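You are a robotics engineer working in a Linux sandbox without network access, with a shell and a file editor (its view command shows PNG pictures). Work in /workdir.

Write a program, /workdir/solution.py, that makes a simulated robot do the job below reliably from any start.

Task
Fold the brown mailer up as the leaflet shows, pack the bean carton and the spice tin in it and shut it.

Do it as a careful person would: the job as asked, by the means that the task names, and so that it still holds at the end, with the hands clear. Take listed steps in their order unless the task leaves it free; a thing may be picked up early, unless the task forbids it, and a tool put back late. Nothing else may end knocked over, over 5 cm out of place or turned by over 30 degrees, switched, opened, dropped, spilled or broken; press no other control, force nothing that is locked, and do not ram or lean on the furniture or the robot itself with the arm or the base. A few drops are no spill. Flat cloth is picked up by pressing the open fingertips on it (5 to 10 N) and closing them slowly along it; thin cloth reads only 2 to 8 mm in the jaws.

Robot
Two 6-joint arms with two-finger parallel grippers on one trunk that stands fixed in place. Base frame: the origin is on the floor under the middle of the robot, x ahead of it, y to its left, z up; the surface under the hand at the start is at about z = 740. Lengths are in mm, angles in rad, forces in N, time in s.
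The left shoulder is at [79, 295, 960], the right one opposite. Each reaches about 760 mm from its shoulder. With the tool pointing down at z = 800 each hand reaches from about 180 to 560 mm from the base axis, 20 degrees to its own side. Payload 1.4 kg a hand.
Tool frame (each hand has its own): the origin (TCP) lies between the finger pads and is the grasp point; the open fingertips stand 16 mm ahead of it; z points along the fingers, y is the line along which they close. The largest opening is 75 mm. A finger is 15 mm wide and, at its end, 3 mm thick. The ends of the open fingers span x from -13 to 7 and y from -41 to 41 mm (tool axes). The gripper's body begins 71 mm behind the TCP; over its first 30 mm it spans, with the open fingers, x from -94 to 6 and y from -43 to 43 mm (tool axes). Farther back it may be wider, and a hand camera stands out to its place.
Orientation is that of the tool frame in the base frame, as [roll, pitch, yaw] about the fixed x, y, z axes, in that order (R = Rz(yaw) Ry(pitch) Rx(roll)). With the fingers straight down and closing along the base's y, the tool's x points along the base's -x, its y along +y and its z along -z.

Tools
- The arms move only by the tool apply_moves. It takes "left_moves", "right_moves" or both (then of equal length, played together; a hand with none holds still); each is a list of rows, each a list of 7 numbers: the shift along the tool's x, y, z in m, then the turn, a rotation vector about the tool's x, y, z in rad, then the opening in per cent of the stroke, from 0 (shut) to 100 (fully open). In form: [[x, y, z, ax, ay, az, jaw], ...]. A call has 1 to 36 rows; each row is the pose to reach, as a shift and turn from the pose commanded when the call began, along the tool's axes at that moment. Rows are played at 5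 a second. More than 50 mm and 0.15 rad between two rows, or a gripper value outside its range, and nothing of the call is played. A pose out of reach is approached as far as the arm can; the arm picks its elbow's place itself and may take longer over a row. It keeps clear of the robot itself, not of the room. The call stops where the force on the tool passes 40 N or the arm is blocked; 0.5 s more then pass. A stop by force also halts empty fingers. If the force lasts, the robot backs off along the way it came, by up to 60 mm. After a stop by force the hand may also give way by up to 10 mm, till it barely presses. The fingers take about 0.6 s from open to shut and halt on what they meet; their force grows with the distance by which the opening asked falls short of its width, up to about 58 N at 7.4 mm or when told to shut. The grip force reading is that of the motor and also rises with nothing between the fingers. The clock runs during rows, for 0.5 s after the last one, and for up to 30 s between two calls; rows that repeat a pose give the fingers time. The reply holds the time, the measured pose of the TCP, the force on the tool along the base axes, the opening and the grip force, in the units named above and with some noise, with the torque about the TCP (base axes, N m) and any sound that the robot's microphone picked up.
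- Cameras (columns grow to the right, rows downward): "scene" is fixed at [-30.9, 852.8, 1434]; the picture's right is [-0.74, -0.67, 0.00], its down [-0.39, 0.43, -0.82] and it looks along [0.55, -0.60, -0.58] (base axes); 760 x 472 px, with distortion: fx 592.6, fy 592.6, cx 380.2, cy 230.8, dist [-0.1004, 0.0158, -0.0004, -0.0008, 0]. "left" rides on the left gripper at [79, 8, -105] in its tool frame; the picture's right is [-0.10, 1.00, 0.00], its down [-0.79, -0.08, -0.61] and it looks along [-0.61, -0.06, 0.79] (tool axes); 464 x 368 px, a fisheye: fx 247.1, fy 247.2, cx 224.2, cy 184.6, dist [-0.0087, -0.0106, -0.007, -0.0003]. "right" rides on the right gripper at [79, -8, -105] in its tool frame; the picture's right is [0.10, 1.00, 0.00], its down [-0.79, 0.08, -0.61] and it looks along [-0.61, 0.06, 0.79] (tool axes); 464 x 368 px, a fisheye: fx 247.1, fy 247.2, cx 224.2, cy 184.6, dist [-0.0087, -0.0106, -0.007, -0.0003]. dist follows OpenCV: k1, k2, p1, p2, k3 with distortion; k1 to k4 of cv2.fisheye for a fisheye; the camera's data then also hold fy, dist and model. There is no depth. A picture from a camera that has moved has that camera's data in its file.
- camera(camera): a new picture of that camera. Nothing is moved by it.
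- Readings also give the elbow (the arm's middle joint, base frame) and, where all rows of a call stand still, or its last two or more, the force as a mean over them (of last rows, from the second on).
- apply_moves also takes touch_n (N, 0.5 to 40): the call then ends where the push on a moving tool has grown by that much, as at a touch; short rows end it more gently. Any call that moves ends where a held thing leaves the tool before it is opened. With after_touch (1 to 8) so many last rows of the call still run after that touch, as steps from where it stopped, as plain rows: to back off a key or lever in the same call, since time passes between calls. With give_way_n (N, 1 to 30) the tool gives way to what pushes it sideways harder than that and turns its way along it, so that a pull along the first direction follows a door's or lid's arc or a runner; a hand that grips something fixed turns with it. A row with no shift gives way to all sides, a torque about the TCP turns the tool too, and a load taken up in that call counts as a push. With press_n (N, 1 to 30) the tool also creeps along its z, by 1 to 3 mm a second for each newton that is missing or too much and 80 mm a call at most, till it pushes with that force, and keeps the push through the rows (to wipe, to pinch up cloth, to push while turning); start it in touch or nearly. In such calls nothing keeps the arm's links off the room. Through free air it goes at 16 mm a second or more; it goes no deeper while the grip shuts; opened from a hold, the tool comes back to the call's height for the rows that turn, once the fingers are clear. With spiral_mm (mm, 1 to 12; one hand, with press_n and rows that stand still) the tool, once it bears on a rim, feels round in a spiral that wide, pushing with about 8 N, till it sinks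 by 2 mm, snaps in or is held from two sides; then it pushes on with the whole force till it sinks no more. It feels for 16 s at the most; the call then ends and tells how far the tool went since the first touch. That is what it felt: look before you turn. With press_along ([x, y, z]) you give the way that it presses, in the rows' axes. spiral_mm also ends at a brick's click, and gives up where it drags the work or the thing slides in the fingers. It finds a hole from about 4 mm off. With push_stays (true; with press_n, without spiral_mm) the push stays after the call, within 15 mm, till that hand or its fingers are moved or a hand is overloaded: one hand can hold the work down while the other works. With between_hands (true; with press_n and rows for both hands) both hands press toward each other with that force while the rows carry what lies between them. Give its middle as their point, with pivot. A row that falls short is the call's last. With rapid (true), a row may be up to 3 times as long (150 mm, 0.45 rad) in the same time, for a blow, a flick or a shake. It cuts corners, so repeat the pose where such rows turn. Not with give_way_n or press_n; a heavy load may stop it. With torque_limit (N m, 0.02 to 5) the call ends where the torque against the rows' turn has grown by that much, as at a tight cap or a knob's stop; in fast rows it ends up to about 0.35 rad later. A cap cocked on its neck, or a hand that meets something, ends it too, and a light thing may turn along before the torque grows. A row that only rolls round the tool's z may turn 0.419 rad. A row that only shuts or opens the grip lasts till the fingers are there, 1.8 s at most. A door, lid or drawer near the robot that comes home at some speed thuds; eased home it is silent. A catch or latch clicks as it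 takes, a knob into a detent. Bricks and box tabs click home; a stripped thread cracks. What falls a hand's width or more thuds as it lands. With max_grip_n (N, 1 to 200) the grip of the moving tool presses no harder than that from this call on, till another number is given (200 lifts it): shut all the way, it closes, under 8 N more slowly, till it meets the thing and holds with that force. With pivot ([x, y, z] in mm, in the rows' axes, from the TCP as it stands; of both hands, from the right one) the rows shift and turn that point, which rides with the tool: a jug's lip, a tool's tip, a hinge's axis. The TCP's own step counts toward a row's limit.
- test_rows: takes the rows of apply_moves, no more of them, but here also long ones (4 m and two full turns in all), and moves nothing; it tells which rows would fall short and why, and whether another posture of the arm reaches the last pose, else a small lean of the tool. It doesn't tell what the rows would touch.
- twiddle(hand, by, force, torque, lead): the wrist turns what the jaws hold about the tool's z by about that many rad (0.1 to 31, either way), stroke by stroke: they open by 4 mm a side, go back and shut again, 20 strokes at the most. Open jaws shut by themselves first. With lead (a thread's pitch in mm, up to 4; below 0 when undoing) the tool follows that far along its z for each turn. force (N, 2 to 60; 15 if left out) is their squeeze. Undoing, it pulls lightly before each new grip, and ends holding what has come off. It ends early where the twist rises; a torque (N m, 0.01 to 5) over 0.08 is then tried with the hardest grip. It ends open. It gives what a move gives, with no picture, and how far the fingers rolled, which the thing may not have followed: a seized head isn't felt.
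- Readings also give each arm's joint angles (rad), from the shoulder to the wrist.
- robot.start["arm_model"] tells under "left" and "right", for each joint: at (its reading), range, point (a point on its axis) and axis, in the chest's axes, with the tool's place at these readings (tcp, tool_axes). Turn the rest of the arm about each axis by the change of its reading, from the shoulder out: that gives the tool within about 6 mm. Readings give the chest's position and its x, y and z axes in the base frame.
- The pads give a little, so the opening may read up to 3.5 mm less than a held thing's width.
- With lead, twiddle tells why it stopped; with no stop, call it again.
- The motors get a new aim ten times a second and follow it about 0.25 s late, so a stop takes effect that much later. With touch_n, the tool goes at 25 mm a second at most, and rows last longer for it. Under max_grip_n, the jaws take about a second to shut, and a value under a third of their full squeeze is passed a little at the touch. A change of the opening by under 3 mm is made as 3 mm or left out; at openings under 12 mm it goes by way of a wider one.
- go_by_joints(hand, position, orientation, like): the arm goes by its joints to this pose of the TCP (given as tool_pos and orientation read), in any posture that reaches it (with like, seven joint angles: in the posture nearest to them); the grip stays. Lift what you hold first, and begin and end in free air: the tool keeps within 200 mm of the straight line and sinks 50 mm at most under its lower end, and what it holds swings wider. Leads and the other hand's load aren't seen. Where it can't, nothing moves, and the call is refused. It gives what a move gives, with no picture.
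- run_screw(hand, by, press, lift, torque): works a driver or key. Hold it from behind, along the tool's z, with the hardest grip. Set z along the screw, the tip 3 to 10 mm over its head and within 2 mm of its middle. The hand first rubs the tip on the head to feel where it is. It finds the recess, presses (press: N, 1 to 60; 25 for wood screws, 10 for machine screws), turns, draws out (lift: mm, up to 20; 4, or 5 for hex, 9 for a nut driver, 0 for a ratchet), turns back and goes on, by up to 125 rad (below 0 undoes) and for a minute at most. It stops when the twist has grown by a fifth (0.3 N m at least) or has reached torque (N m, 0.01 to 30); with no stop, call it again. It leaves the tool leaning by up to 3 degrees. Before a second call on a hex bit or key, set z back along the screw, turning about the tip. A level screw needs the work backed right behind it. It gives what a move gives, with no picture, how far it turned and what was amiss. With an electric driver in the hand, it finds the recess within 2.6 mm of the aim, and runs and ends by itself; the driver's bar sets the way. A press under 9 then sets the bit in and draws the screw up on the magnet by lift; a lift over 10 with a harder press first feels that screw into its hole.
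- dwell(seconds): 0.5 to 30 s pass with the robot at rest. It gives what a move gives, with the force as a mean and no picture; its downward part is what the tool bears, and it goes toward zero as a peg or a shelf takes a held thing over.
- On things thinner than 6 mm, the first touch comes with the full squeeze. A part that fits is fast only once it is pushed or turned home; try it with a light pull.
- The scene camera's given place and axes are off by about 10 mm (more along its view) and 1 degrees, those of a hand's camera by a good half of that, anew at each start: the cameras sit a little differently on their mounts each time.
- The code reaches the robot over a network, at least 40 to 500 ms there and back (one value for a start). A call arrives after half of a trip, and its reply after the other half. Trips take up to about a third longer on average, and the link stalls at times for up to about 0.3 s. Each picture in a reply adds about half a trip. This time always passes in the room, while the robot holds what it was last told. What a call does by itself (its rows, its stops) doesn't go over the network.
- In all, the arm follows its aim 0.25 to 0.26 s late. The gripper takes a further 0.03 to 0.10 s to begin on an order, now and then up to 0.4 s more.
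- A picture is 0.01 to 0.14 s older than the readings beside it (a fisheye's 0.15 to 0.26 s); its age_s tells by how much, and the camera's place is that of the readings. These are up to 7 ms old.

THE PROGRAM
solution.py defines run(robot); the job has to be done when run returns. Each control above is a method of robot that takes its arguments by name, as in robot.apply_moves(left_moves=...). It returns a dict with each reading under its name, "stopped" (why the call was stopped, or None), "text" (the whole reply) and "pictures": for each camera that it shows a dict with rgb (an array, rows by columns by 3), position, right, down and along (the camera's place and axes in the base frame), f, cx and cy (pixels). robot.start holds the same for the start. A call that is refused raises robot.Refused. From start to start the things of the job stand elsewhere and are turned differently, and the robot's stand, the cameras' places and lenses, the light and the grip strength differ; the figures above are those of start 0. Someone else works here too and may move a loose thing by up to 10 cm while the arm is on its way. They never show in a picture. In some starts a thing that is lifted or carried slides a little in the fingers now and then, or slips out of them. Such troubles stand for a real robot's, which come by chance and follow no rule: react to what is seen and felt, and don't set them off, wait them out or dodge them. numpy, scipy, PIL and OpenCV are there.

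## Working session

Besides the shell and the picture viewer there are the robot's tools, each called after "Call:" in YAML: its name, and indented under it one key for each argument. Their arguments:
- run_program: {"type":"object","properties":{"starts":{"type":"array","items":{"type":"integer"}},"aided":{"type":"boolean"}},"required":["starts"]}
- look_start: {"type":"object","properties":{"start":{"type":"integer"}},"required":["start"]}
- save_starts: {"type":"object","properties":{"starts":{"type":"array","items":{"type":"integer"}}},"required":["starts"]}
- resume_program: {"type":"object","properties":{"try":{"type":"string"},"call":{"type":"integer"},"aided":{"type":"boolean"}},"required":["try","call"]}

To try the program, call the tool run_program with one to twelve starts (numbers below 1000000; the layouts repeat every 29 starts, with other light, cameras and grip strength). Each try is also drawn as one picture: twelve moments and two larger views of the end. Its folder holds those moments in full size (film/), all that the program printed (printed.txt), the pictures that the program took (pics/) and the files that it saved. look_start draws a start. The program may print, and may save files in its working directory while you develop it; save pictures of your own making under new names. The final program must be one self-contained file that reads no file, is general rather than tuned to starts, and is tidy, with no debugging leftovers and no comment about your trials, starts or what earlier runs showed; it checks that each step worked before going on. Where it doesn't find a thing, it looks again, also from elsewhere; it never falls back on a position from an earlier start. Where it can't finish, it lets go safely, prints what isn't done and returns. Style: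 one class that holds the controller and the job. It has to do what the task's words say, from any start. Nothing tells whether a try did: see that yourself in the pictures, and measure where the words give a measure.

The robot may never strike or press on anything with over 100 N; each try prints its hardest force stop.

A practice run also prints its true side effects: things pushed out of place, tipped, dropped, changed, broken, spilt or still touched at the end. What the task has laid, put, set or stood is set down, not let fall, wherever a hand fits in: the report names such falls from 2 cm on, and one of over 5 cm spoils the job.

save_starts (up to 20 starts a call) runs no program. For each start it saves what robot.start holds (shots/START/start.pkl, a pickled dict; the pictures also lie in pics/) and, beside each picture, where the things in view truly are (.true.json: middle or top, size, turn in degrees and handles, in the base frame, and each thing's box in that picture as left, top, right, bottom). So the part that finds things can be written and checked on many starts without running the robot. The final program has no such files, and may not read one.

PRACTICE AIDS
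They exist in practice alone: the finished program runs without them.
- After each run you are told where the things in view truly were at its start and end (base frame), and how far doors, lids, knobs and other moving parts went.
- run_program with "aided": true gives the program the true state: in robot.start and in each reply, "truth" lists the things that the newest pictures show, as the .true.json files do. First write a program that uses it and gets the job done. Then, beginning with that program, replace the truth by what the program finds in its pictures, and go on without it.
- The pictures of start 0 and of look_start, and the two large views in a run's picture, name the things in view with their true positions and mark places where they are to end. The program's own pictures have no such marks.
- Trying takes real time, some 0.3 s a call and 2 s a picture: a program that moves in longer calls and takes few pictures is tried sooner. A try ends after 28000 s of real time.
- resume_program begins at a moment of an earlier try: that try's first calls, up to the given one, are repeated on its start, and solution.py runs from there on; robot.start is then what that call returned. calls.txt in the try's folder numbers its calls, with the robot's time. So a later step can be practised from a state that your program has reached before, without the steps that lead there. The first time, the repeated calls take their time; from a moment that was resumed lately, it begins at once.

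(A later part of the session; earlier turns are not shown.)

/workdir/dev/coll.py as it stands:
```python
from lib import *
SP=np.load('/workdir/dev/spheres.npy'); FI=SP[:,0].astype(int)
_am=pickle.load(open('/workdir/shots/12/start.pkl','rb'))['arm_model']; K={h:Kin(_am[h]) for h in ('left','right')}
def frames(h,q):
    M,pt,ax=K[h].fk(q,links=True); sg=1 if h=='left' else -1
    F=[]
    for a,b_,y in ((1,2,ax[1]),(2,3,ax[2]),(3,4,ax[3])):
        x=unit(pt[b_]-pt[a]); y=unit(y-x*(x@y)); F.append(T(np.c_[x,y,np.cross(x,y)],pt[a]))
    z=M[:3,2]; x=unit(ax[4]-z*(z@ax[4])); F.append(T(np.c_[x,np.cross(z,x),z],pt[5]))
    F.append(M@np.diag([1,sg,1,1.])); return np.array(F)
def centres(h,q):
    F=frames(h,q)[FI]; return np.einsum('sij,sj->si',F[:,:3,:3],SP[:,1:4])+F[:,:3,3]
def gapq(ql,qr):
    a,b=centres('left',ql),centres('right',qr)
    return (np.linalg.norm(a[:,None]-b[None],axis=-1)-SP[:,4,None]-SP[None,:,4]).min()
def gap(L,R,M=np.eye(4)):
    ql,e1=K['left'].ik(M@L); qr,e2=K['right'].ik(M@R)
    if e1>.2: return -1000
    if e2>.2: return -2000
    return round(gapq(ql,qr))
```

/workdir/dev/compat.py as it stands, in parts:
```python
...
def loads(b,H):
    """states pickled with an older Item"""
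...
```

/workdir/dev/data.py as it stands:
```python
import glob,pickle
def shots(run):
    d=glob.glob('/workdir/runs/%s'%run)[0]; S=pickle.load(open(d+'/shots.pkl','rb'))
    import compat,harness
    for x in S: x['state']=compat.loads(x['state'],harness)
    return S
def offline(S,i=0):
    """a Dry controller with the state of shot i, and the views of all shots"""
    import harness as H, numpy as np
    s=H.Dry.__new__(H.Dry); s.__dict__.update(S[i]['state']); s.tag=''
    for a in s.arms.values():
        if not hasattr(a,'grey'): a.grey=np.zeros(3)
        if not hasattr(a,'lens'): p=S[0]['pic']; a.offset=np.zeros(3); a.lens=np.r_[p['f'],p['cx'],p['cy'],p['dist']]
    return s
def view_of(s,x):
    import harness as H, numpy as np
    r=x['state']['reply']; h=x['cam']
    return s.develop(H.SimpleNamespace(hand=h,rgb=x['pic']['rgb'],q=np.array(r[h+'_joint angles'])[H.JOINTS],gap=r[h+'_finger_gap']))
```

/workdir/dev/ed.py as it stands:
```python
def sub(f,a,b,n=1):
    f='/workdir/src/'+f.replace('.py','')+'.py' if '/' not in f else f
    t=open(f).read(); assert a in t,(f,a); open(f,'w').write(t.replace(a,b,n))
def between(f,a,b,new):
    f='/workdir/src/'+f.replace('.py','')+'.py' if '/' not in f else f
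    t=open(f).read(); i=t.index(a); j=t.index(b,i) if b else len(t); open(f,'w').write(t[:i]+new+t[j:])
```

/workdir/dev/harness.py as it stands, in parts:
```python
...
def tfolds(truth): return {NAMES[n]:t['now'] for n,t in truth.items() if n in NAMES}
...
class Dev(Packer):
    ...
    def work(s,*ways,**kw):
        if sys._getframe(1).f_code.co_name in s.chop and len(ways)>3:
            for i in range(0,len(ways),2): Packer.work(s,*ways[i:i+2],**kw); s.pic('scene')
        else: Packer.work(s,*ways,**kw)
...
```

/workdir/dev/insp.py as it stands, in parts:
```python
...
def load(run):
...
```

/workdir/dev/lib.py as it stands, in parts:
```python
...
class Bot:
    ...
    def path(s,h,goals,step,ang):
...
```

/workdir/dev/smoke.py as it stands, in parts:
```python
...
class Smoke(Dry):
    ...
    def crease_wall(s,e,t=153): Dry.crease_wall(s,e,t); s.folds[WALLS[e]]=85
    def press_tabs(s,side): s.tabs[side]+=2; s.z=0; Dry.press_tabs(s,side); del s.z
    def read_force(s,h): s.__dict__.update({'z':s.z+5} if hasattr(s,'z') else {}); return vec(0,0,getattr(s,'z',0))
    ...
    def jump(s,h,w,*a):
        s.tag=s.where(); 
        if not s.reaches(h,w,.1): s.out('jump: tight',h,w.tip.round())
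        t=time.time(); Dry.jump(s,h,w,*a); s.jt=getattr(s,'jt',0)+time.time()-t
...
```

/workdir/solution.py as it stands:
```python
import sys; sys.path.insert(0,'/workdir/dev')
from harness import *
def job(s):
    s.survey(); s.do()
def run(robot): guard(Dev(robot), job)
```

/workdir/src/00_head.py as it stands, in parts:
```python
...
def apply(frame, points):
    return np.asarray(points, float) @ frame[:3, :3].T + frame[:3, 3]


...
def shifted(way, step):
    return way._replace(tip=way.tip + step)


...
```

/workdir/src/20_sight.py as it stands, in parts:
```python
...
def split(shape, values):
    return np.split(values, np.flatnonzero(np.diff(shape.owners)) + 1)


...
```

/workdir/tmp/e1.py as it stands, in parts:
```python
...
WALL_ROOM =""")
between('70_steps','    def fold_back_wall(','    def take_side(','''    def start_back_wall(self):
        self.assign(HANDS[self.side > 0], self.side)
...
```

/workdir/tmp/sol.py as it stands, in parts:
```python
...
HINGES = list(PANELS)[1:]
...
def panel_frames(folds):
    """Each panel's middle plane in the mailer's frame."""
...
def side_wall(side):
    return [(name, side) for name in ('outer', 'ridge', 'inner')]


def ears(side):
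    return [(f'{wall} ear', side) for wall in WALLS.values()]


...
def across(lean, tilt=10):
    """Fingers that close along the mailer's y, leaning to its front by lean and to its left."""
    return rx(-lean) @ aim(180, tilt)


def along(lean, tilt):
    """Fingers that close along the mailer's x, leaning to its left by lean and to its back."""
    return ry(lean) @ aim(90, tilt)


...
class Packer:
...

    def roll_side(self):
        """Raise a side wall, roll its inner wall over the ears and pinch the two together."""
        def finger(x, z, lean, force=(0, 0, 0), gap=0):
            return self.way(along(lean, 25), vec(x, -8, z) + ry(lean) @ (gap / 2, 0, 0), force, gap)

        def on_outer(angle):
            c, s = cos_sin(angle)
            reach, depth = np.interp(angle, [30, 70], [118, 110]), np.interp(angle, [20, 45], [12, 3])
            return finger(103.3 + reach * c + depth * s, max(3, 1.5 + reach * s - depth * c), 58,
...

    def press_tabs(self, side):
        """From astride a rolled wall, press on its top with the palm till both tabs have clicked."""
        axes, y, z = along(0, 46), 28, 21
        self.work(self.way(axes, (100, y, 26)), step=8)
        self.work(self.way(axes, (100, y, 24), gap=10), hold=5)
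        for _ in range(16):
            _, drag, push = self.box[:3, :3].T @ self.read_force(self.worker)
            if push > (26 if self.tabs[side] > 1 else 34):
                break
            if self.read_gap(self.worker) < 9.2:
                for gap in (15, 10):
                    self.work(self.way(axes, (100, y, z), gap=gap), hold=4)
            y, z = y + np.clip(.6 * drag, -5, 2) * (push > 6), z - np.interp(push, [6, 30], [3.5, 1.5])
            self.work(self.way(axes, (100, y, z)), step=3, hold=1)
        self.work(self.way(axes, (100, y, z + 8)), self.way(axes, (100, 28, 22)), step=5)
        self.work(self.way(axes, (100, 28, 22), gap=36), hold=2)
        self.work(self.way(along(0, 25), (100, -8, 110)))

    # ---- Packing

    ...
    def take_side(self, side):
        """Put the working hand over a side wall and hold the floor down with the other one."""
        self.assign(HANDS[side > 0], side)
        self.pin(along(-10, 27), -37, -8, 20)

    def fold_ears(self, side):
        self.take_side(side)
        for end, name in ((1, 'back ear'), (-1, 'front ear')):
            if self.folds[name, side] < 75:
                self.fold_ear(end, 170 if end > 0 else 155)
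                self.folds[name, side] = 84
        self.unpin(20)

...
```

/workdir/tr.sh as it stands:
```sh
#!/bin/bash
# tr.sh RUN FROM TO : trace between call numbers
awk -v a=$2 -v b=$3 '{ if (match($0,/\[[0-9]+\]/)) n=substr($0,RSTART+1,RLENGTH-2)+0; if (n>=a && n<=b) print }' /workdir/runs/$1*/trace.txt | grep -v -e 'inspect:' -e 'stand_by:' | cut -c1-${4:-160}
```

```bash
cd /workdir; for r in 30 33 34 41 56; do echo "--- $r"; grep -e 'roll_side:141[01]' -e 'press_tabs:14\(16\|17\|26\|2[2-4]\)' -e 'click' -e '== \(9\|11\)' runs/133_start$r/trace.txt | python3 -c "
import sys,re
o=[];k=0
for l in sys.stdin:
    l=l.strip()
    if l.startswith('=='): print(' '.join(o)); o=[l.split()[1]+':']; k=0; continue
    if not o: continue
    if 'click' in l: o.append('CLICK'); continue
    m=re.match(r'\[(\d+)\] (\w+):(\d+) .\((\S+) (\S+) (\S+)\) F\((\S+) (\S+) (\S+)\)( g\S+)? \|(.*)',l)
    if not m: continue
    ang=re.findall(r'(?:top|inner)[RL]=(\d+)',m[11]); k+=1
    if m[3]=='1426' and k%2 and not ang: continue
    o.append('%s(%s,%s|%s,%s|%s%s)'%('' if m[3]=='1426' else m[3][2:],m[4],round(float(m[6])),m[7],m[9],m[10][2:],' '+'/'.join(ang) if ang else ''))
print(' '.join(o))
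" | cut -c1-330; done
```

```text
--- 30

9: 10(102,22|-2,-0|8.4/34 119/61) 11(100,23|-2,-1|17.5/1 114/58) 16(99,18|-1,1|17.5/1) 17(101,20|-0,3|9.7/2 119/61) (103,18|1,15|9.7/2 115/65) (103,18|2,18|9.8/2 110/70) (101,19|1,14|9.8/2 104/76) CLICK (101,19|3,19|9.8/2 100/80) (100,19|3,19|9.9/3 96/84) (99,20|3,18|10.0/3 92/89) (99,21|6,24|10.3/5) (99,22|7,27|10.4/6)
11: 10(100,21|-2,1|8.8/20 70/110) 11(101,21|-2,-1|16.7/0) 16(103,17|-1,1|16.8/0) 17(101,21|0,4|10.1/3) (100,18|2,19|10.3/4) (97,19|4,19|10.3/3) (96,20|5,25|10.4/5) (96,22|5,23|10.6/5) (95,21|8,28|11.0/8) (95,21|8,27|11.1/9) (96,19|9,31|11.4/10) (96,19|11,35|11.7/12)
11: 16(105,18|-1,3|36.0/0) 17(100,21|-1,3|10.2/1) (101,18|2,18|10.3/2) (99,18|2,19|10.3/1) (97,21|4,17|10.8/4) (96,22|6,24|11.0/5) (96,22|7,27|11.4/7) (97,21|8,28|11.6/7) (96,20|9,28|11.6/9) (97,20|11,32|11.9/10)
11: 16(107,19|0,2|36.0/0) 17(101,21|-1,4|10.2/1) (101,18|3,16|10.3/3) (99,18|3,18|10.4/2) (97,20|4,23|10.8/4) (97,21|7,28|11.3/7) (97,22|8,28|11.4/7) (97,20|8,28|11.6/9) (97,19|10,31|11.6/9) (96,20|11,31|11.8/10)
--- 33

9: 10(94,30|-2,11|25.9/20 114) 11(97,30|1,11|19.2/24 47/117) 16(97,22|-0,7|18.1/12 53) 17(99,22|2,15|8.5/50 58/122) 24(97,20|2,9|14.8/1 56/118) 24(98,20|1,9|10.0/2 60) (99,20|1,14|10.4/4 63/116) (99,20|4,18|10.4/4 66/114) (98,20|4,20|10.7/6 69/111) (98,20|4,22|10.7/7 71/109) (97,21|5,24|10.7/7) (97,20|5,25|11.1/8 73/107) (96,21|
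11: 10(100,22|-0,-0|10.7/13 69/109) CLICK 11(101,22|-0,-2|17.0/0 80/99) 16(104,18|0,1|17.0/0) 17(103,21|-0,2|10.4/0 82) (103,16|0,11|10.4/0 97) (103,16|1,14|10.4/1 88/92) (103,17|1,15|10.4/1 91/89) (101,18|1,16|10.4/1) (101,19|3,22|10.4/3)
--- 34

9: 10(96,24|-4,-2|19.1/16 116/51) 11(97,25|-1,-2|17.7/6 54) 16(98,19|-1,2|16.8/1 119) 17(102,21|-0,3|8.7/17 121/58) 24(100,20|-0,2|15.4/0 118/56) 24(101,20|1,3|9.7/3 59) (102,20|2,12|9.4/2 61) (101,20|1,12|9.2/1 116/64) (101,19|3,20|9.4/3 111/69) (99,20|0,14|9.4/3 108/72) (99,20|2,20|9.7/4 102/78) CLICK (98,20|4,21|9.7/4 98/82) 
11: 10(98,22|-2,0|12.7/16 106/69) 11(102,21|-0,-1|16.8/0 110) 16(103,18|0,1|16.8/0) 17(102,21|0,5|10.3/4) (101,20|2,16|10.3/4) (99,22|4,17|10.6/4) (99,23|6,25|10.8/5) (99,24|7,27|11.0/7) (99,24|7,27|11.3/8) (99,23|9,26|11.5/10) (100,22|10,29|11.5/10) (100,23|12,34|11.7/12)
11: 16(104,17|-1,0|36.3/0 98/72) 17(102,20|-1,-0|9.9/0 104/76) CLICK (102,18|2,13|9.9/0 99/81) (101,18|2,11|9.9/0 94/86) (100,19|2,14|10.1/1 92/88) (101,19|2,18|10.3/2 90/90) (99,21|5,20|10.6/4) (99,22|5,27|10.8/6)
--- 41

9: 10(89,31|-2,22|32.0/23 36) 11(93,30|-1,22|22.4/40 41/118) 16(93,23|2,17|19.4/20 50/116) 17(96,22|0,16|11.4/10 54/122) (97,21|-0,8|10.8/6 57) (97,19|-1,13|10.7/6 120) (97,19|0,17|10.7/5 59) (97,20|2,16|10.7/6) (96,19|3,23|10.9/7 61/118) (94,19|5,24|11.1/8) (95,18|6,29|11.4/9) (94,19|8,28|11.4/10) (94,17|8,29|11.6/11) (94,18|9,
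9:
9:
9: 10(99,22|-4,0|8.5/30 58/122) 11(98,22|-2,-2|17.6/1 52) 16(97,17|-2,1|17.6/1 49) 17(98,20|-0,5|9.9/4 58) (99,18|-0,12|9.5/2 72/108) CLICK (99,17|0,17|9.5/2 80/100) (98,19|1,13|9.5/2 82/98) (98,18|1,20|9.8/3 84/96) (97,19|1,17|9.6/3 87/93) (97,19|2,19|9.8/3 90/91) (95,21|3,24|9.9/4) (95,21|3,26|10.0/4) (94,22|4,28|10.3/6)
11: 10(95,23|-3,0|14.6/20 100/73) 11(99,24|-0,-1|17.6/0 107/70) 16(100,18|-2,2|17.6/1) 17(99,21|-0,5|10.3/7 109) (98,18|2,18|10.1/6) (96,20|4,21|10.1/6) (96,21|5,24|10.4/8) (95,22|8,28|10.7/9) (95,23|8,27|10.9/11) (95,20|10,28|11.1/11) (96,20|12,34|11.4/13)
11: 16(105,21|-1,2|36.1/0) 17(99,23|-1,4|10.4/3) (99,19|1,14|10.5/3) (97,20|4,20|10.5/3) (96,22|5,21|10.7/5) (96,23|5,24|10.9/6) (96,22|8,27|11.3/8) (97,21|8,27|11.4/8) (97,21|11,31|11.7/10) (97,21|12,32|12.0/11)
11: 16(105,21|-0,2|36.4/0) 17(99,24|-0,4|13.0/0 106/74) CLICK (100,18|-1,3|10.0/2 100/80) (99,17|1,13|9.9/2) (99,17|1,14|9.8/1 92/88) (99,18|3,20|10.0/1 90/90) (98,18|3,20|10.1/2) (96,20|5,24|10.7/5) (96,20|8,29|11.1/7)
--- 56

9: 10(95,26|-3,0|22.0/20 47/116) 11(96,27|-2,0|18.5/16 51) 16(96,22|-1,1|17.1/1 120) 17(100,20|1,4|10.5/4 57) (100,18|2,15|10.1/3 60) (101,18|2,18|10.1/2 64/115) (101,20|4,19|10.1/3 68/112) (98,21|2,15|10.1/4 70/110) (100,20|2,23|10.5/5 74/106) CLICK (99,20|4,24|10.5/5 80/101) (97,22|2,14|10.5/5 82/99) (100,20|7,28|10.8/8 90/90)
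11: 10(102,20|-1,0|8.8/25 108/72) 11(102,20|-2,-1|16.8/0 100/79) CLICK 16(105,16|1,1|16.8/0 98/82) 17(103,19|-0,3|9.8/1) (103,16|1,16|9.8/1 91/89) (102,17|2,18|10.1/2 89/91) (100,19|2,16|9.8/2) (100,19|4,22|10.1/4) (99,20|7,27|10.8/6)
```

```bash
cd /workdir; python3 - <<'E'
import cv2
a=cv2.imread('start0/pics/000_left.png'); b=cv2.imread('start0/pics/000_right.png')
import numpy as np
cv2.imwrite('tmp/m.png',cv2.resize(np.hstack([a[140:,40:420],b[140:,40:420]]),None,fx=2.4,fy=2.4,interpolation=cv2.INTER_CUBIC))
E
grep -n "def handpts" -A22 dev/box.py | head -50
```

```text
29:def handpts(jaw):
30-    g=jaw*.375; out={}; zs=np.arange(16,-57,-3.)
31-    xi=np.interp(-zs,[-16,-12,0,20,40,55],[3,-3.5,-15,-29,-46,-94]); th=np.interp(-zs,[-16,-11,0,10,20,40,56],[2.8,3.8,5.8,7.3,11,19.3,25])
32-    P=[(x,s*(g+t),z) for z,x0,t0 in zip(zs,xi,th) for x in np.linspace(x0,6.5,int((6.5-x0)/4)+2) for s in (1,-1) for t in (0,t0)]
33-    P=np.array(P); out['tip']=(P[P[:,2]>4],0); out['fing']=(P[P[:,2]<=4],0)
34-    out['body']=(np.array([(x,y,z) for x in np.linspace(-94,6,15) for y in np.linspace(-43,43,13) for z in np.linspace(-71,-101,5) if x in(-94,6) or abs(y)==43 or z in(-71,-101)]),0)
35-    out['cam']=(np.array([(x,0,-120) for x in range(0,91,6)]),17); out['mot']=(np.array([(-44,0,z) for z in range(-110,-180,-10)]),30)
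36-    return out
37-def check(h,G,jaw,ang,M,lim=12,q0=None):
38-    q,e=K[h].ik(M@G,q0)
39-    if e>.2: return 'UNREACH %.0f q%s'%(e,np.degrees(q).round(0))
40-    parts={k:(xf(G,P),r) for k,(P,r) in handpts(jaw).items()}; C=centres(h,q)
41-    parts['wrist']=(xf(inv(M),C[6:13]),SP[6:13,4]-3); o=[]
42-    for n,F in panels(ang).items():
43-        for k,(P,r) in parts.items():
44-            d=(pdist(xf(inv(F),P),PAN[n][3])-r).min()
45-            if d<(lim if k not in('tip','fing') else 5) : o.append('%s-%s %.0f'%(k,n,d))
46-    for k in ('body','cam','wrist'):
47-        P,r=parts[k]
48-        if (P[:,2]-r).min()<lim: o.append('%s-table %.0f'%(k,(P[:,2]-r).min()))
49-        W=xf(M,P); d=(np.hypot(np.maximum(W[:,0]-135,0),np.maximum(np.maximum(885-W[:,2],W[:,2]-925),0))-r).min()
50-        if d<25: o.append('%s-shelf %.0f'%(k,d))
51-    xm=(C[7:,0]-SP[7:,4]).min()
```

View /workdir/tmp/m.png

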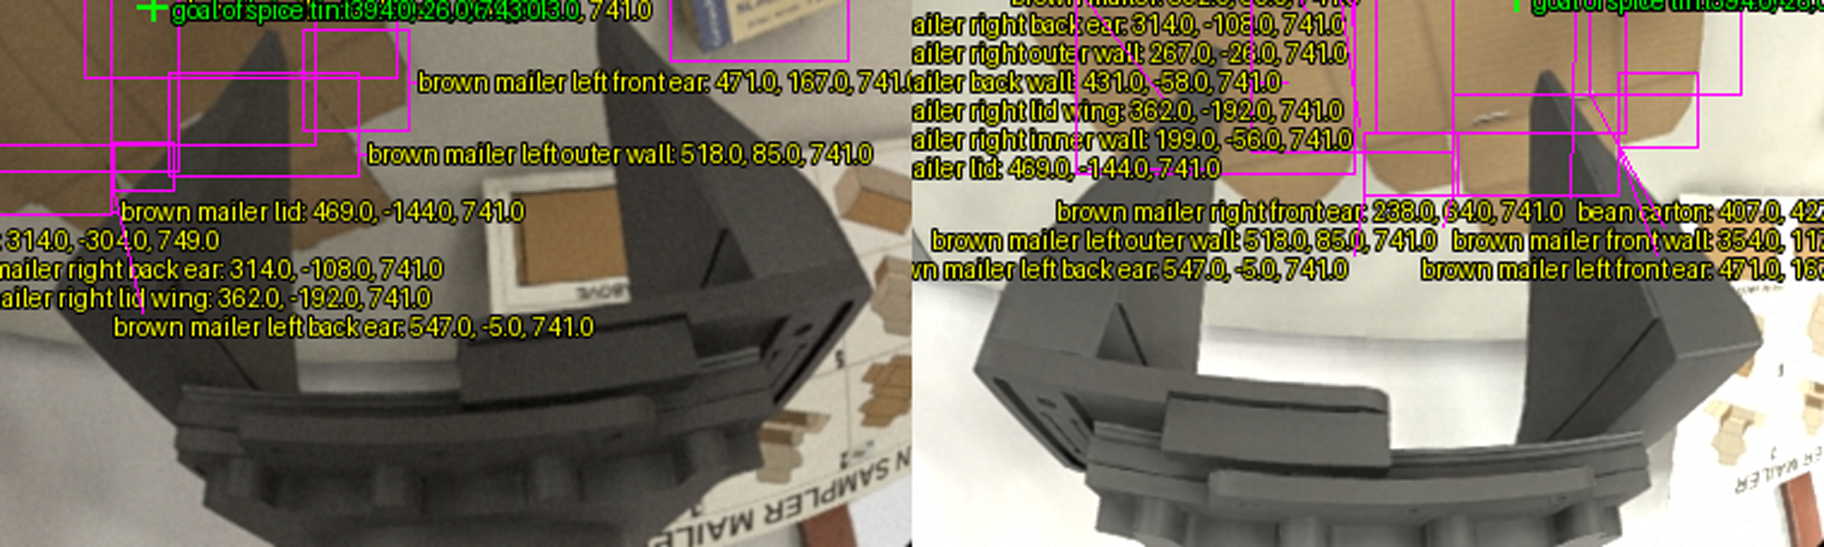

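```bash
cd /workdir/tmp; cat > a.py <<'E'
import sys; sys.path.insert(0,'/workdir/dev')
import harness as H, compat
from harness import *
def show(run,a,b,side):
    st=pickle.load(open('/workdir/runs/133_start%d/states.pkl'%run,'rb')); last=None
    for n in range(a,b):
        if n not in st: continue
        s=compat.loads(st[n],H); f=tfolds(s['truth']); w=[f[k] for k in side_wall(side)]
        F=panel_frames({k:f.get(k,0) for k in HINGES}); p=apply(F['inner',side],(side*245,0,0))
        o='%.1f %.1f %.1f ears %.1f %.1f walls %.1f %.1f'%(*w,*[f[k] for k in ears(side)],f['front'],f['back'])+' tab x %.1f z %.1f'%(abs(p[0]),p[2])
        if o!=last: print(run,n,o)
        last=o
show(30,569,576,1); show(30,588,594,1); show(30,689,692,1); show(30,490,492,-1)
show(34,559,567,1); show(34,608,618,1); show(41,708,714,1);show(41,758,763,1); show(41,805,812,1)
E
python3 a.py
```

```text
30 569 90.3 81.8 84.5 ears 90.0 90.0 walls 88.1 88.0 tab x 80.8 z 5.2
30 570 90.0 69.9 110.1 ears 89.6 89.6 walls 88.1 88.0 tab x 97.0 z 4.8
30 571 89.9 69.3 109.5 ears 89.6 89.6 walls 88.1 88.0 tab x 95.6 z 4.9
30 573 89.9 69.2 109.6 ears 89.6 89.6 walls 88.1 88.0 tab x 95.6 z 4.9
30 574 90.0 69.2 109.6 ears 89.6 89.6 walls 88.1 88.0 tab x 95.6 z 4.9
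30 575 90.4 68.7 110.1 ears 90.0 90.0 walls 88.1 88.0 tab x 95.6 z 4.9
30 588 90.4 68.7 110.1 ears 90.2 90.7 walls 88.1 88.0 tab x 95.6 z 4.9
30 590 89.9 69.2 109.7 ears 89.6 89.6 walls 88.1 88.0 tab x 95.8 z 4.9
30 593 89.9 69.3 109.6 ears 89.6 89.6 walls 88.1 88.0 tab x 95.8 z 4.9
30 689 89.9 69.2 109.6 ears 89.6 89.6 walls 88.2 88.1 tab x 95.6 z 4.9
30 691 89.9 69.3 109.6 ears 89.6 89.6 walls 88.2 88.1 tab x 95.8 z 4.9
30 490 90.3 88.9 91.5 ears 90.0 90.0 walls 87.9 87.9 tab x 97.1 z 2.6
30 491 90.4 89.8 90.6 ears 90.0 90.0 walls 87.9 87.9 tab x 97.1 z 2.5
34 559 90.3 81.2 85.3 ears 90.0 90.0 walls 87.8 88.0 tab x 81.0 z 5.3
34 560 90.3 69.4 105.8 ears 89.9 90.0 walls 87.8 88.0 tab x 91.4 z 5.0
34 561 89.9 69.3 109.5 ears 89.6 89.6 walls 87.8 88.0 tab x 95.6 z 4.9
34 563 89.9 69.2 109.7 ears 89.6 89.6 walls 87.8 88.0 tab x 95.8 z 4.9
34 564 90.3 68.7 110.2 ears 90.0 90.0 walls 87.8 88.0 tab x 95.8 z 4.9
34 565 90.3 68.8 110.1 ears 89.9 90.0 walls 87.8 88.0 tab x 95.7 z 4.9
34 566 90.4 68.7 110.2 ears 90.0 90.0 walls 87.8 88.0 tab x 95.7 z 4.9
34 608 89.9 69.2 109.7 ears 89.6 89.6 walls 88.0 88.0 tab x 95.8 z 4.9
34 610 89.9 69.2 109.6 ears 89.6 89.6 walls 88.0 88.0 tab x 95.6 z 4.9
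34 612 89.2 71.5 98.4 ears 89.5 89.5 walls 88.0 88.0 tab x 85.3 z 5.9
34 614 89.8 76.0 104.2 ears 89.6 89.6 walls 87.6 88.1 tab x 97.0 z 4.1
34 615 90.0 81.4 98.7 ears 89.6 89.6 walls 89.1 89.1 tab x 96.8 z 3.5
34 616 90.3 86.5 93.9 ears 90.0 90.0 walls 89.2 89.2 tab x 97.1 z 2.9
34 617 90.4 88.1 92.3 ears 90.0 90.0 walls 89.2 89.2 tab x 97.1 z 2.7
41 708 89.5 91.2 72.4 ears 89.5 89.5 walls 87.8 88.0 tab x 77.7 z 5.3
41 709 89.6 72.8 99.9 ears 89.5 89.5 walls 87.9 88.0 tab x 88.4 z 5.1
41 710 89.8 69.5 107.3 ears 89.6 89.6 walls 87.9 88.0 tab x 93.3 z 5.0
41 712 89.9 69.4 109.3 ears 89.6 89.6 walls 87.9 88.0 tab x 95.5 z 4.9
41 713 90.0 69.2 109.6 ears 89.6 89.6 walls 87.9 88.0 tab x 95.6 z 4.9
41 758 89.9 69.2 109.5 ears 89.6 89.6 walls 88.0 88.1 tab x 95.5 z 4.9
41 759 89.9 69.3 109.5 ears 89.6 89.6 walls 88.0 88.1 tab x 95.6 z 4.9
41 762 90.0 69.2 109.6 ears 89.6 89.6 walls 88.0 88.1 tab x 95.6 z 4.9
41 805 89.9 69.3 109.4 ears 89.6 89.6 walls 88.0 88.1 tab x 95.5 z 4.9
41 807 89.9 69.3 109.3 ears 89.6 89.6 walls 88.0 88.1 tab x 95.4 z 4.9
41 808 89.8 73.5 105.6 ears 89.6 89.6 walls 87.6 87.6 tab x 95.8 z 4.4
41 809 89.7 80.2 100.1 ears 89.6 89.6 walls 88.7 88.7 tab x 97.1 z 3.7
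41 810 89.9 80.6 99.7 ears 89.6 89.6 walls 89.1 89.2 tab x 97.0 z 3.6
41 811 90.1 88.2 92.2 ears 89.7 89.6 walls 89.2 89.2 tab x 97.1 z 2.7
```

```bash
cd /workdir; ./tr.sh 133_start41 452 625 200 | grep -v -e 'J4 lim' -e '   land'  -e view_mailer -e pin: -e unpin -e take_side -e press_tabs:1426 -e pry: -e bear_down; cat mk.sh; cat tmp/job.py
```

```text
[483] track | 
   seen off (3 -0 0.3) outerL 4/4 topL 13/12
== 9 roll the left wall in [483]
[491] roll_side:1403 l(261 -11 29.7) F(-0 -1 1) | 
[492] roll_side:1404 l(222 -11 8.3) F(1 1 -1) | 437 0 741 -90 
[493] roll_side:1405 l(121 -11 86.4) F(2 1 1) g57.7/0 | fearL=86 outerL=76 topL=25 innerL=7
[494] roll_side:1406 l(87 -14 69.8) F(1 -0 1) g54.9/1 | fearL=91 outerL=89 topL=59 innerL=12 bearL=96
[495] roll_side:1407 l(84 -12 56.6) F(1 -4 6) g48.9/1 | fearL=107 outerL=93 topL=44 innerL=69 bearL=101
  [496] ['stopped in row 7 (left hand): the held thing left the tool; the commanded pose is now the measured one']
[496] roll_side:1408 l(85 -7 35.9) F(2 -4 12) g38.4/15 | fearL=89 outerL=89 topL=32 innerL=108 bearL=89
[497] roll_side:1409 l(88 -7 31.6) F(1 -9 27) g34.3/22 | topL=34 innerL=111 back=76
[498] roll_side:1410 l(89 -6 30.9) F(-2 -8 22) g32.0/23 | topL=36
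[499] roll_side:1411 l(93 -7 30.0) F(-1 -7 22) g22.4/40 | topL=41 innerL=118
[500] press_tabs:1416 l(93 23 22.7) F(2 -11 17) g19.4/20 | 450 -1 741 -96 topL=50 innerL=116 back=79
  [501] ['stopped in row 6 (left hand): the held thing left the tool; the commanded pose is now the measured one']
[501] press_tabs:1417 l(96 24 22.1) F(0 -10 16) g11.4/10 | 451 -1 741 -96 topL=54 innerL=122 back=81
     ! r body-fearR 4@[ 39 -18  2.]
     ! l body-front 3@[-101  -6  12.] l body-fearL 3@[-101  -6  12.]
     ! l body-front -1@[-101 -10  9.] l body-fearL 2@[-101  -8  11.]
     ! l body-front 0@[-100 -14  6.]
     ! l body-fearL 4@[-100 -17  4.]
     ! l body-front 2@[-99 -25 -4.]
     ! l body-front 1@[-99 -27 -4.]
     ! l cam-table 3@[-98 -35 -13.]
[518] press_tabs:1427 l(97 23 19.7) F(-1 -3 2) g10.1/3 | 450 -1 741 -95 
[519] press_tabs:1428 l(98 24 20.0) F(-0 -2 0) g36.1/1 | topL=53 innerL=113
[520] press_tabs:1429 l(98 -2 110.7) F(-1 1 -2) g36.1/0 | fearL=81 outerL=50 topL=34 innerL=72
[539] track | 
   seen off (3 0 -0.7) fearL 88/81 outerL 47/50 topL 67/34 innerL 42/72 front 82/83 bearL 86/88 back 85/82
== 9 roll the left wall in [539]
[547] roll_side:1399 l(197 -11 48.6) F(1 0 0) g58.0/0 | 
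[548] roll_side:1400 l(93 -15 62.8) F(1 2 -2) g55.1/1 | fearL=85 outerL=71
[549] roll_side:1407 l(81 -13 55.1) F(1 -4 5) g49.7/2 | fearL=108 outerL=88 topL=28 innerL=87 front=84
  [550] ['stopped in row 7 (left hand): the force on the tool passed its limit at 45 N (the readings are from after the stop); the commanded']
[550] roll_side:1408 l(82 -13 46.4) F(1 -0 1) g43.3/1 | fearL=92 innerL=102 front=85 bearL=95
SNAG stopped in row 7 (left hand): the force on the tool passed its limit at 45 N (the readings fold_side_wall:1769 roll_side:1408
[551] withdraw:937 l(84 -14 42.6) F(-0 1 2) g63.3/0 | fearL=89 outerL=85 topL=30 innerL=97 bearL=88
[552] withdraw:938 l(86 -36 102.0) F(-0 1 -1) g63.3/0 | fearL=83 outerL=51 topL=24 innerL=72
[553] withdraw:937 r(-43 -12 2.2) F(1 -1 11) | 
[554] withdraw:938 r(-53 -36 58.8) F(2 3 -1) | 449 -2 741 -95 
[572] track | 
   seen off (3 -0 -0.6) fearL 89/83 outerL 49/50 topL 47/24 innerL 50/72 front 86/85 bearL 93/88 back 84/82
== 9 roll the left wall in [572]
[579] roll_side:1399 l(199 -15 46.0) F(1 -0 2) g58.0/0 | 
[580] roll_side:1400 l(93 -19 59.7) F(0 -0 -2) g55.1/0 | fearL=86 outerL=72 topL=27 innerL=81
[581] roll_side:1407 l(80 -17 52.1) F(-0 -3 4) g49.8/3 | fearL=90 outerL=90 topL=22 innerL=94 bearL=112 back=86
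  [582] ['stopped in row 6 (left hand): the force on the tool passed its limit at 46 N (the readings are from after the stop); the commanded']
[582] roll_side:1408 l(83 -17 42.7) F(0 0 1) g45.0/1 | outerL=88 topL=24 innerL=109 bearL=90
SNAG stopped in row 6 (left hand): the force on the tool passed its limit at 46 N (the readings fold_side_wall:1769 roll_side:1408
[583] withdraw:937 l(84 -18 41.2) F(-1 0 2) g65.0/0 | outerL=84 innerL=104
[584] withdraw:938 l(87 -40 103.0) F(-0 1 -2) g65.0/0 | fearL=82 outerL=51 topL=14 innerL=72
[585] withdraw:937 r(-41 -11 3.5) F(1 -1 5) | 
[586] withdraw:938 r(-52 -35 60.3) F(2 3 -0) | 449 -3 741 -95 
[604] track | 
   seen off (3 0 -0.5) fearL 84/82 outerL 50/51 topL 37/14 innerL 51/72 front 84/84 bearL 92/89 back 86/84
== 9 roll the left wall in [604]
[611] roll_side:1399 l(198 -14 49.5) F(-1 -1 2) g58.0/0 | 
[612] roll_side:1400 l(92 -19 63.1) F(0 2 -1) g55.1/0 | fearL=87 outerL=75 topL=19 innerL=83 front=83
[613] roll_side:1407 l(84 -16 54.3) F(-0 -2 5) g49.3/0 | fearL=101 outerL=86 topL=22 innerL=96 back=84
[614] roll_side:1408 l(95 -16 19.5) F(-1 0 1) g35.9/0 | fearL=90 outerL=90 topL=36 innerL=125 front=85
[615] roll_side:1409 l(96 -13 22.3) F(-1 -0 -0) g11.8/13 | 449 -3 742 -96 topL=50
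[616] roll_side:1410 l(99 -13 21.5) F(-4 2 0) g8.5/30 | 449 -3 741 -96 topL=58 innerL=122
[617] roll_side:1411 l(98 -13 22.3) F(-2 1 -2) g17.6/1 | topL=52
[618] press_tabs:1416 l(97 13 16.9) F(-2 -1 1) g17.6/1 | topL=49
  [619] ['stopped in row 6 (left hand): the held thing left the tool; the commanded pose is now the measured one']
[619] press_tabs:1417 l(98 19 19.5) F(-0 -5 5) g9.9/4 | 450 -3 741 -96 topL=58
  [621] ['heard: click, click']
     ! l body-outerL 4@[-100  19  15.]
     ! l body-outerL 1@[-100  15  12.] l body-topL -0@[-100  15  12.] l body-innerL 0@[-100  15  12.]
     ! l body-fearL 1@[-100  13  9.] l body-outerL 0@[-100  13  9.] l body-topL -1@[-100  14  10.]
#!/bin/bash
# usage: mk.sh RUN CALL  -> solution.py from tmp/job.py
cd /workdir
(echo "import sys; sys.path.insert(0,'/workdir/dev')"; echo "from harness import *"; cat tmp/job.py; echo "def run(robot): guard(resume(robot,'$1',$2),job)") > solution.py
def job(s):
    s.fast=True; s.chop=('carry',)
    s.do(until=6); s.chop=(); s.do()
```

```bash
cd /workdir; for r in 41 33 30 36 56; do echo "--- $r"; awk '/^== 10/{exit} /^== 3/{f=1} f' runs/133_start$r/trace.txt | python3 -c "
import sys,re
o=[]
for l in sys.stdin:
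    if l.startswith('=='): o.append('\n=='+l.split()[1]); continue
    m=re.match(r'\[(\d+)\] (\S+)',l)
    a=re.findall(r' (back|front|lid)=(-?\d+)',l)
    if m and a: o.append('%s:'%m[2].split(':')[0][:9]+','.join(k[0]+v for k,v in a))
print(' '.join(o))
" | cut -c1-330; done
```

```text
--- 41

==3 raise_wal:b48 raise_wal:b76 raise_wal:b105,l20 raise_wal:b135,l-25 fold_back:f16,b137,l-4 crease_wa:b140,l-10 crease_wa:b142,l-14 crease_wa:b145,l-18 crease_wa:b148,l-22 crease_wa:b132,l-2 fold_back:f17,b128,l-13 release_w:b84,l-2 
==4 raise_wal:f38 raise_wal:f66 raise_wal:f99 raise_wal:f135 crease_wa:f140 crease_wa:f144 crease_wa:f148 crease_wa:f154 crease_wa:f137 release_w:f88 
==5 carry:b81 
==6 fold_ear:b74 fold_ear:f85 
==7 fold_ear:f81 
==8 
==9 roll_side:b76 press_tab:b79 press_tab:b81 
==9 roll_side:f84 roll_side:f85 
==9 roll_side:b86 
==9 roll_side:f83 roll_side:b84 roll_side:f85 press_tab:f88,b88
--- 33

==3 raise_wal:b53 raise_wal:b80 raise_wal:b108,l13 raise_wal:b138,l-32 fold_back:f16,b140,l-10 crease_wa:b142,l-13 crease_wa:b144,l-17 crease_wa:b146,l-21 crease_wa:f18,b149,l-26 crease_wa:b139,l-9 fold_back:l-29 release_w:b84,l-3 
==4 raise_wal:f38 raise_wal:f68 raise_wal:f104 raise_wal:f137 crease_wa:f142 crease_wa:f146 crease_wa:f150 crease_wa:f158 crease_wa:f140 release_w:f89 
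==5 carry:b83 
==6 fold_ear:b76 fold_ear:f84 
==7 fold_ear:b78 
==8 
==9 roll_side:f82 roll_side:b80 press_tab:b82 press_tab:b83 press_tab:f88,b88
--- 30

==3 raise_wal:b52 raise_wal:b82 raise_wal:l15,b112 raise_wal:l-32,b139 fold_back:l-12,b142,f16 crease_wa:l-16,b144 crease_wa:l-20,b146 crease_wa:l-24,b148 crease_wa:l-27,b150 crease_wa:l-12,b141 fold_back:l-32,b138,f18 release_w:l-4,b86 
==4 raise_wal:f40 raise_wal:f68 raise_wal:f104 raise_wal:f137 crease_wa:f142 crease_wa:f146 crease_wa:f150 crease_wa:f157 crease_wa:f140 release_w:f89 
==5 carry:b84 
==6 fold_ear:b77 fold_ear:f84 
==7 fold_ear:b80 
==8 
==9 roll_side:b81 press_tab:b83 press_tab:b88,f88
--- 36

==3 raise_wal:b52 raise_wal:b81 raise_wal:l16,b108 raise_wal:l-29,b138 fold_back:l-7,f16 crease_wa:l-11,b140 crease_wa:l-15 crease_wa:l-18,b143 crease_wa:l-22,b145 crease_wa:l-1,b119 fold_back:b86,f18 release_w:b83 
==4 raise_wal:f38 raise_wal:f65 raise_wal:f101 raise_wal:f135 crease_wa:f141 crease_wa:f145 crease_wa:f149 crease_wa:f156 crease_wa:f139 release_w:f89 
==5 carry:b81 
==6 fold_ear:b76 fold_ear:f83 
==7 fold_ear:f85 
==8 
==9 roll_side:b78 roll_side:b80 press_tab:b82 press_tab:b83 press_tab:b87,f87
--- 56

==3 raise_wal:b53 raise_wal:b82 raise_wal:b111,l11 raise_wal:b139,l-31 fold_back:f14,b141,l-10 crease_wa:b144,l-14 crease_wa:b146,l-18 crease_wa:f16,b148,l-22 crease_wa:b149,l-25 crease_wa:b135,l-3 fold_back:b131,l-21 release_w:b86,l-2 
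==4 raise_wal:f38 raise_wal:f67 raise_wal:f102 raise_wal:f136 crease_wa:f142 crease_wa:f146 crease_wa:f150 crease_wa:f158 crease_wa:f138 release_w:f89 
==5 carry:b84 
==6 fold_ear:b77 fold_ear:f81 
==7 
==8 
==9 roll_side:b79 roll_side:b80 press_tab:b82 press_tab:f83 press_tab:b84 press_tab:f87,b87
```

```bash
cd /workdir; grep -h '^== ' runs/133_start41/trace.txt | tr '\n' ';'; cd tmp; cat > e.py <<'E'
import sys; sys.path.insert(0,'/workdir/dev')
from ed import *
sub('50_job','''    def roll_side(self):''','''    def level_ears(self):
        """Press both ears down under the open fingers, which draws the long walls upright."""
        above = self.way(across(0, 58), (78, 0, 80), gap=62)
        self.jump(self.worker, above)
        self.work(shifted(above, -24 * UP), step=10)
        for depth in range(27, 40, 2):
            self.work(shifted(above, -depth * UP), hold=1)
            if self.read_force(self.worker)[2] > 7:
                break
        self.work(above, step=10)

    def roll_side(self):''')
sub('70_steps',"""        self.take_side(side)
        self.pry(""","""        self.take_side(side)
        self.level_ears()
        self.pry(""")
between('50_job','    def press_tabs',None,'''    def press_tabs(self, side):
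        """From astride a rolled wall, press on its top with the palm till both tabs have clicked."""
        axes, z, trim = along(0, 46), 21, np.zeros(3)
        self.work(self.way(axes, (100, 28, 30)), step=8)
        self.work(self.way(axes, (100, 28, 24), gap=9), hold=5)
        for _ in range(16):
            force = self.box[:3, :3].T @ self.read_force(self.worker) * self.mirror
            if force[2] > (24 if self.tabs[side] > 1 else 34):
                break
            if self.reply[self.worker + '_grip_force'] > 25:
                for gap in (15, 9):
                    self.work(self.way(axes, (100, 28, z), trim, gap), hold=4)
            trim = trim + .6 * force * (1, 1, 0) * (force[2] > 6)
            z -= np.interp(force[2], [6, 30], [3.5, 1.5])
            self.work(self.way(axes, (100, 28, z), trim), step=3, hold=1)
        self.work(self.way(axes, (100, 28, z + 8), trim / 2), self.way(axes, (100, 28, 22)), step=5)
        self.work(self.way(axes, (100, 28, 22), gap=36), hold=2)
        self.work(self.way(along(0, 25), (100, -8, 110)))
''')
E
python3 e.py; cat ../dev/smoke.py | head -40
```

```text
== 0 lay the blank out [57];== 0 lay the blank out [147];== 1 lift the lid [180];== 2 start the long walls [220];== 3 raise the back wall [267];== 4 raise the front wall [310];== 5 turn the mailer [348];== 6 fold the right ears in [373];== 7 fold the left ears in [408];== 8 lift the left wall [443];== 9 roll the left wall in [483];== 9 roll the left wall in [539];== 9 roll the left wall in [572];== 9 roll the left wall in [604];== 10 lift the right wall [654];== 11 roll the right wall in [693];== 11 roll the right wall in [750];== 11 roll the right wall in [798];== 12 set the box straight [840];== 13 pack the spice tin [865];== 14 pack the bean carton [908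];== 15 stand the lid up [952];== 16 fold the flaps of the lid [978];== 17 set the wings square [1048];== 18 shut the lid [1073];"""dry run of the whole job: smoke.py MAP [from to] ; checks reach, limits and clearances"""
import sys,time; sys.path.insert(0,'/workdir/dev')
from harness import *
from data import *
class Smoke(Dry):
    quiet=False
    def view(s,h): s.n+=2
    def locate(s,item,views): return s.places[item]
    def holds(s,item): return True
    def inspect(s,hinges=()): Packer.view_mailer(s)
    def overhang(s,i): return 0
    def pack(s,i): Dry.pack(s,i); s.packed.add(i)
    def crease_wall(s,e,t=153): Dry.crease_wall(s,e,t); s.folds[WALLS[e]]=85
    def press_tabs(s,side): s.tabs[side]+=2; s.z=0; Dry.press_tabs(s,side); del s.z
    def read_force(s,h): s.__dict__.update({'z':s.z+5} if hasattr(s,'z') else {}); return vec(0,0,getattr(s,'z',0))
    def start_lid(s): Dry.start_lid(s); s.folds['lid']=7
    def out(s,*a,**k):
        if not a[0].startswith('=='): print(s.tag,*a)
    def read_gap(s,h): return max(s.arms[h].way.gap,4*(s.stage>14))
    def read_joints(s,h): return s.arms[h].q-s.arms[h].bias
    def status(s,tag='',*a,**k): s.tag=tag
    def jump(s,h,w,*a):
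        s.tag=s.where(); 
        if not s.reaches(h,w,.1): s.out('jump: tight',h,w.tip.round())
        t=time.time(); Dry.jump(s,h,w,*a); s.jt=getattr(s,'jt',0)+time.time()-t
    def command(s,arm,way):
        r=Dry.command(s,arm,way)
        m=np.abs(arm.limits.T-arm.q).min(0); tr=((WRIST[:,:3]-TIP)@way.axes[0]+way.tip[0]-WRIST[:,3]).min()
        k=s.where2()
        if m.min()<.1: s.tight[k,'J%d'%(m.argmin()+1)]=min(s.tight.get((k,'J%d'%(m.argmin()+1)),99),round(np.degrees(m.min())))
        if tr<174: s.tight[k,'trunk']=min(s.tight.get((k,'trunk'),999),round(tr))
        return r
    def where2(s):
        f=sys._getframe(2)
        while f.f_code.co_name in('play','work','help','jump','land','bear_down','let_up','command'): f=f.f_back
        return '%s:%d'%(f.f_code.co_name,f.f_lineno)
def make(st):
    S=shots('105_start%d'%st); s=offline(S); s.__class__=Smoke; m=pickle.load(open('/workdir/tmp/map%d.pkl'%st,'rb')); s.__dict__.update(m); s.places=dict(zip(ITEMS,m['places']))
    s.tabs=dict.fromkeys(SIDES,0); s.packed=set(); s.tries=Counter(); s.rec=[]; s.tight={}; s.clear=False; s.shots=[{}]
    for a in s.arms.values(): a.way=a.way._replace(gap=75)
```

```bash
cd /workdir; cat > tmp/job.py <<'E'
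def job(s):
    s.do(until=12)
E
./mk.sh 133_start41 443
```

```text
(no output)
```

Call:
resume_program:
  try: "133_start41"
  call: 443
  aided: true

```text
start 41: the program ran to its end; ended at 1313 s after 202 calls; force stops 1, the hardest at 41 N; side effects: none; picture: runs/134_start41/film.png
truly, at the start (base frame, mm): brown mailer middle [376.0, -12.0, 741.0], turned -94.0 degrees; bean carton middle [499.0, 350.0, 751.0], turned -21.0 degrees; brown mailer inside top [380.0, -13.0, 743.0], turned -94.0 degrees; spice tin middle [559.0, -252.0, 749.0], turned -167.0 degrees; brown mailer left front ear middle [291.0, 122.0, 741.0], turned to -0.0 degrees (shut 90.0, open 0.0); brown mailer left outer wall middle [386.0, 125.0, 741.0], turned to 0.0 degrees (shut 90.0, open 0.0); brown mailer left wall top middle [388.0, 162.0, 741.0], turned to 0.0 degrees (shut 90.0, open 0.0); brown mailer left inner wall middle [391.0, 199.0, 741.0], turned to 0.0 degrees (shut 90.0, open 0.0); brown mailer front wall middle [281.0, -6.0, 741.0], turned to 0.0 degrees (shut 90.0, open 0.0); brown mailer left back ear middle [479.0, 108.0, 741.0], turned to 0.0 degrees (shut 90.0, open 0.0); brown mailer back wall middle [472.0, -19.0, 741.0], turned to -0.0 degrees (shut 90.0, open 0.0); brown mailer right front ear middle [273.0, -133.0, 741.0], turned to -0.0 degrees (shut 90.0, open 0.0); brown mailer left lid wing middle [574.0, 92.0, 741.0], turned to 0.0 degrees (shut 90.0, open 0.0); brown mailer right outer wall middle [367.0, -149.0, 741.0], turned to 0.0 degrees (shut 90.0, open 0.0); brown mailer lid middle [565.0, -25.0, 741.0], turned to -0.0 degrees (shut 90.0, open 0.0); brown mailer right inner wall middle [361.0, -223.0, 741.0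], turned to 0.0 degrees (shut 90.0, open 0.0)
truly, at the end (base frame, mm): brown mailer middle [429.0, -53.0, 802.0], turned -101.0 degrees; bean carton middle [559.0, 406.0, 751.0], turned -51.0 degrees; brown mailer inside top [431.0, -53.0, 798.0], turned -101.0 degrees; spice tin middle [605.0, -376.0, 749.0], turned -167.0 degrees; brown mailer right front ear middle [437.0, -162.0, 847.0], turned to 78.8 degrees (shut 90.0, open 0.0); brown mailer front wall middle [449.0, -57.0, 873.0], turned to 81.8 degrees (shut 90.0, open 0.0); brown mailer right wall top middle [398.0, -225.0, 802.0], turned to 1.0 degrees (shut 90.0, open 0.0); brown mailer right outer wall middle [404.0, -188.0, 802.0], turned to 1.4 degrees (shut 90.0, open 0.0); brown mailer right inner wall middle [393.0, -261.0, 803.0], turned to 1.0 degrees (shut 90.0, open 0.0); brown mailer right back ear middle [454.0, -159.0, 769.0], turned to 90.9 degrees (shut 90.0, open 0.0); brown mailer right lid wing middle [544.0, -195.0, 742.0], turned to 0.2 degrees (shut 90.0, open 0.0); brown mailer left front ear middle [476.0, 44.0, 847.0], turned to 80.2 degrees (shut 90.0, open 0.0); brown mailer left outer wall middle [478.0, 65.0, 807.0], turned to 50.3 degrees (shut 90.0, open 0.0); brown mailer left wall top middle [511.0, 81.0, 812.0], turned to 32.7 degrees (shut 90.0, open 0.0); brown mailer back wall middle [474.0, -62.0, 742.0], turned to 79.1 degrees (shut 90.0, open 0.0); brown mailer lid middle [566.0, -79.0, 742.0], turned to 0.2 degrees (shut 90.0, open 0.0)
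truly, parts that move: brown mailer left front ear turns from 90 (shut) to 0 (open) degrees: -0 at the start, -54.3 to 145 on the way, 80.2 at the end; brown mailer left outer wall turns from 90 (shut) to 0 (open) degrees: 0 at the start, 0 to 92.8 on the way, 50.3 at the end; brown mailer left wall top turns from 90 (shut) to 0 (open) degrees: 0 at the start, 0 to 60.3 on the way, 32.7 at the end; brown mailer left inner wall turns from 90 (shut) to 0 (open) degrees: 0 at the start, -0.8 to 123.2 on the way, 71.3 at the end; brown mailer front wall turns from 90 (shut) to 0 (open) degrees: 0 at the start, 0 to 154.2 on the way, 81.8 at the end; brown mailer left back ear turns from 90 (shut) to 0 (open) degrees: 0 at the start, -24.3 to 164.3 on the way, 87.3 at the end; brown mailer back wall turns from 90 (shut) to 0 (open) degrees: -0 at the start, -0 to 147.5 on the way, 79.1 at the end; brown mailer right front ear turns from 90 (shut) to 0 (open) degrees: -0 at the start, -54.3 to 146.5 on the way, 78.8 at the end
Trouble: stopped in row 2 (left hand): the force on the tool passed its limit at 41 N (the readings are from after the stop); the commanded pose is now the measured one
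Trouble: a pose is out of reach
Trouble: a pose is out of reach
Trouble: a pose is out of reach
Trouble: a pose is out of reach
SNAG again and again: fold the right ears in
[]
[645] end | 429 -53 802 -101 tilt 79 fearL=80 outerL=50 topL=33 innerL=71 front=82 bearL=87 back=79 fearR=79 outerR=1 bearR=91
8:443 9:492 6:561 6:582 6:603 6:624
```

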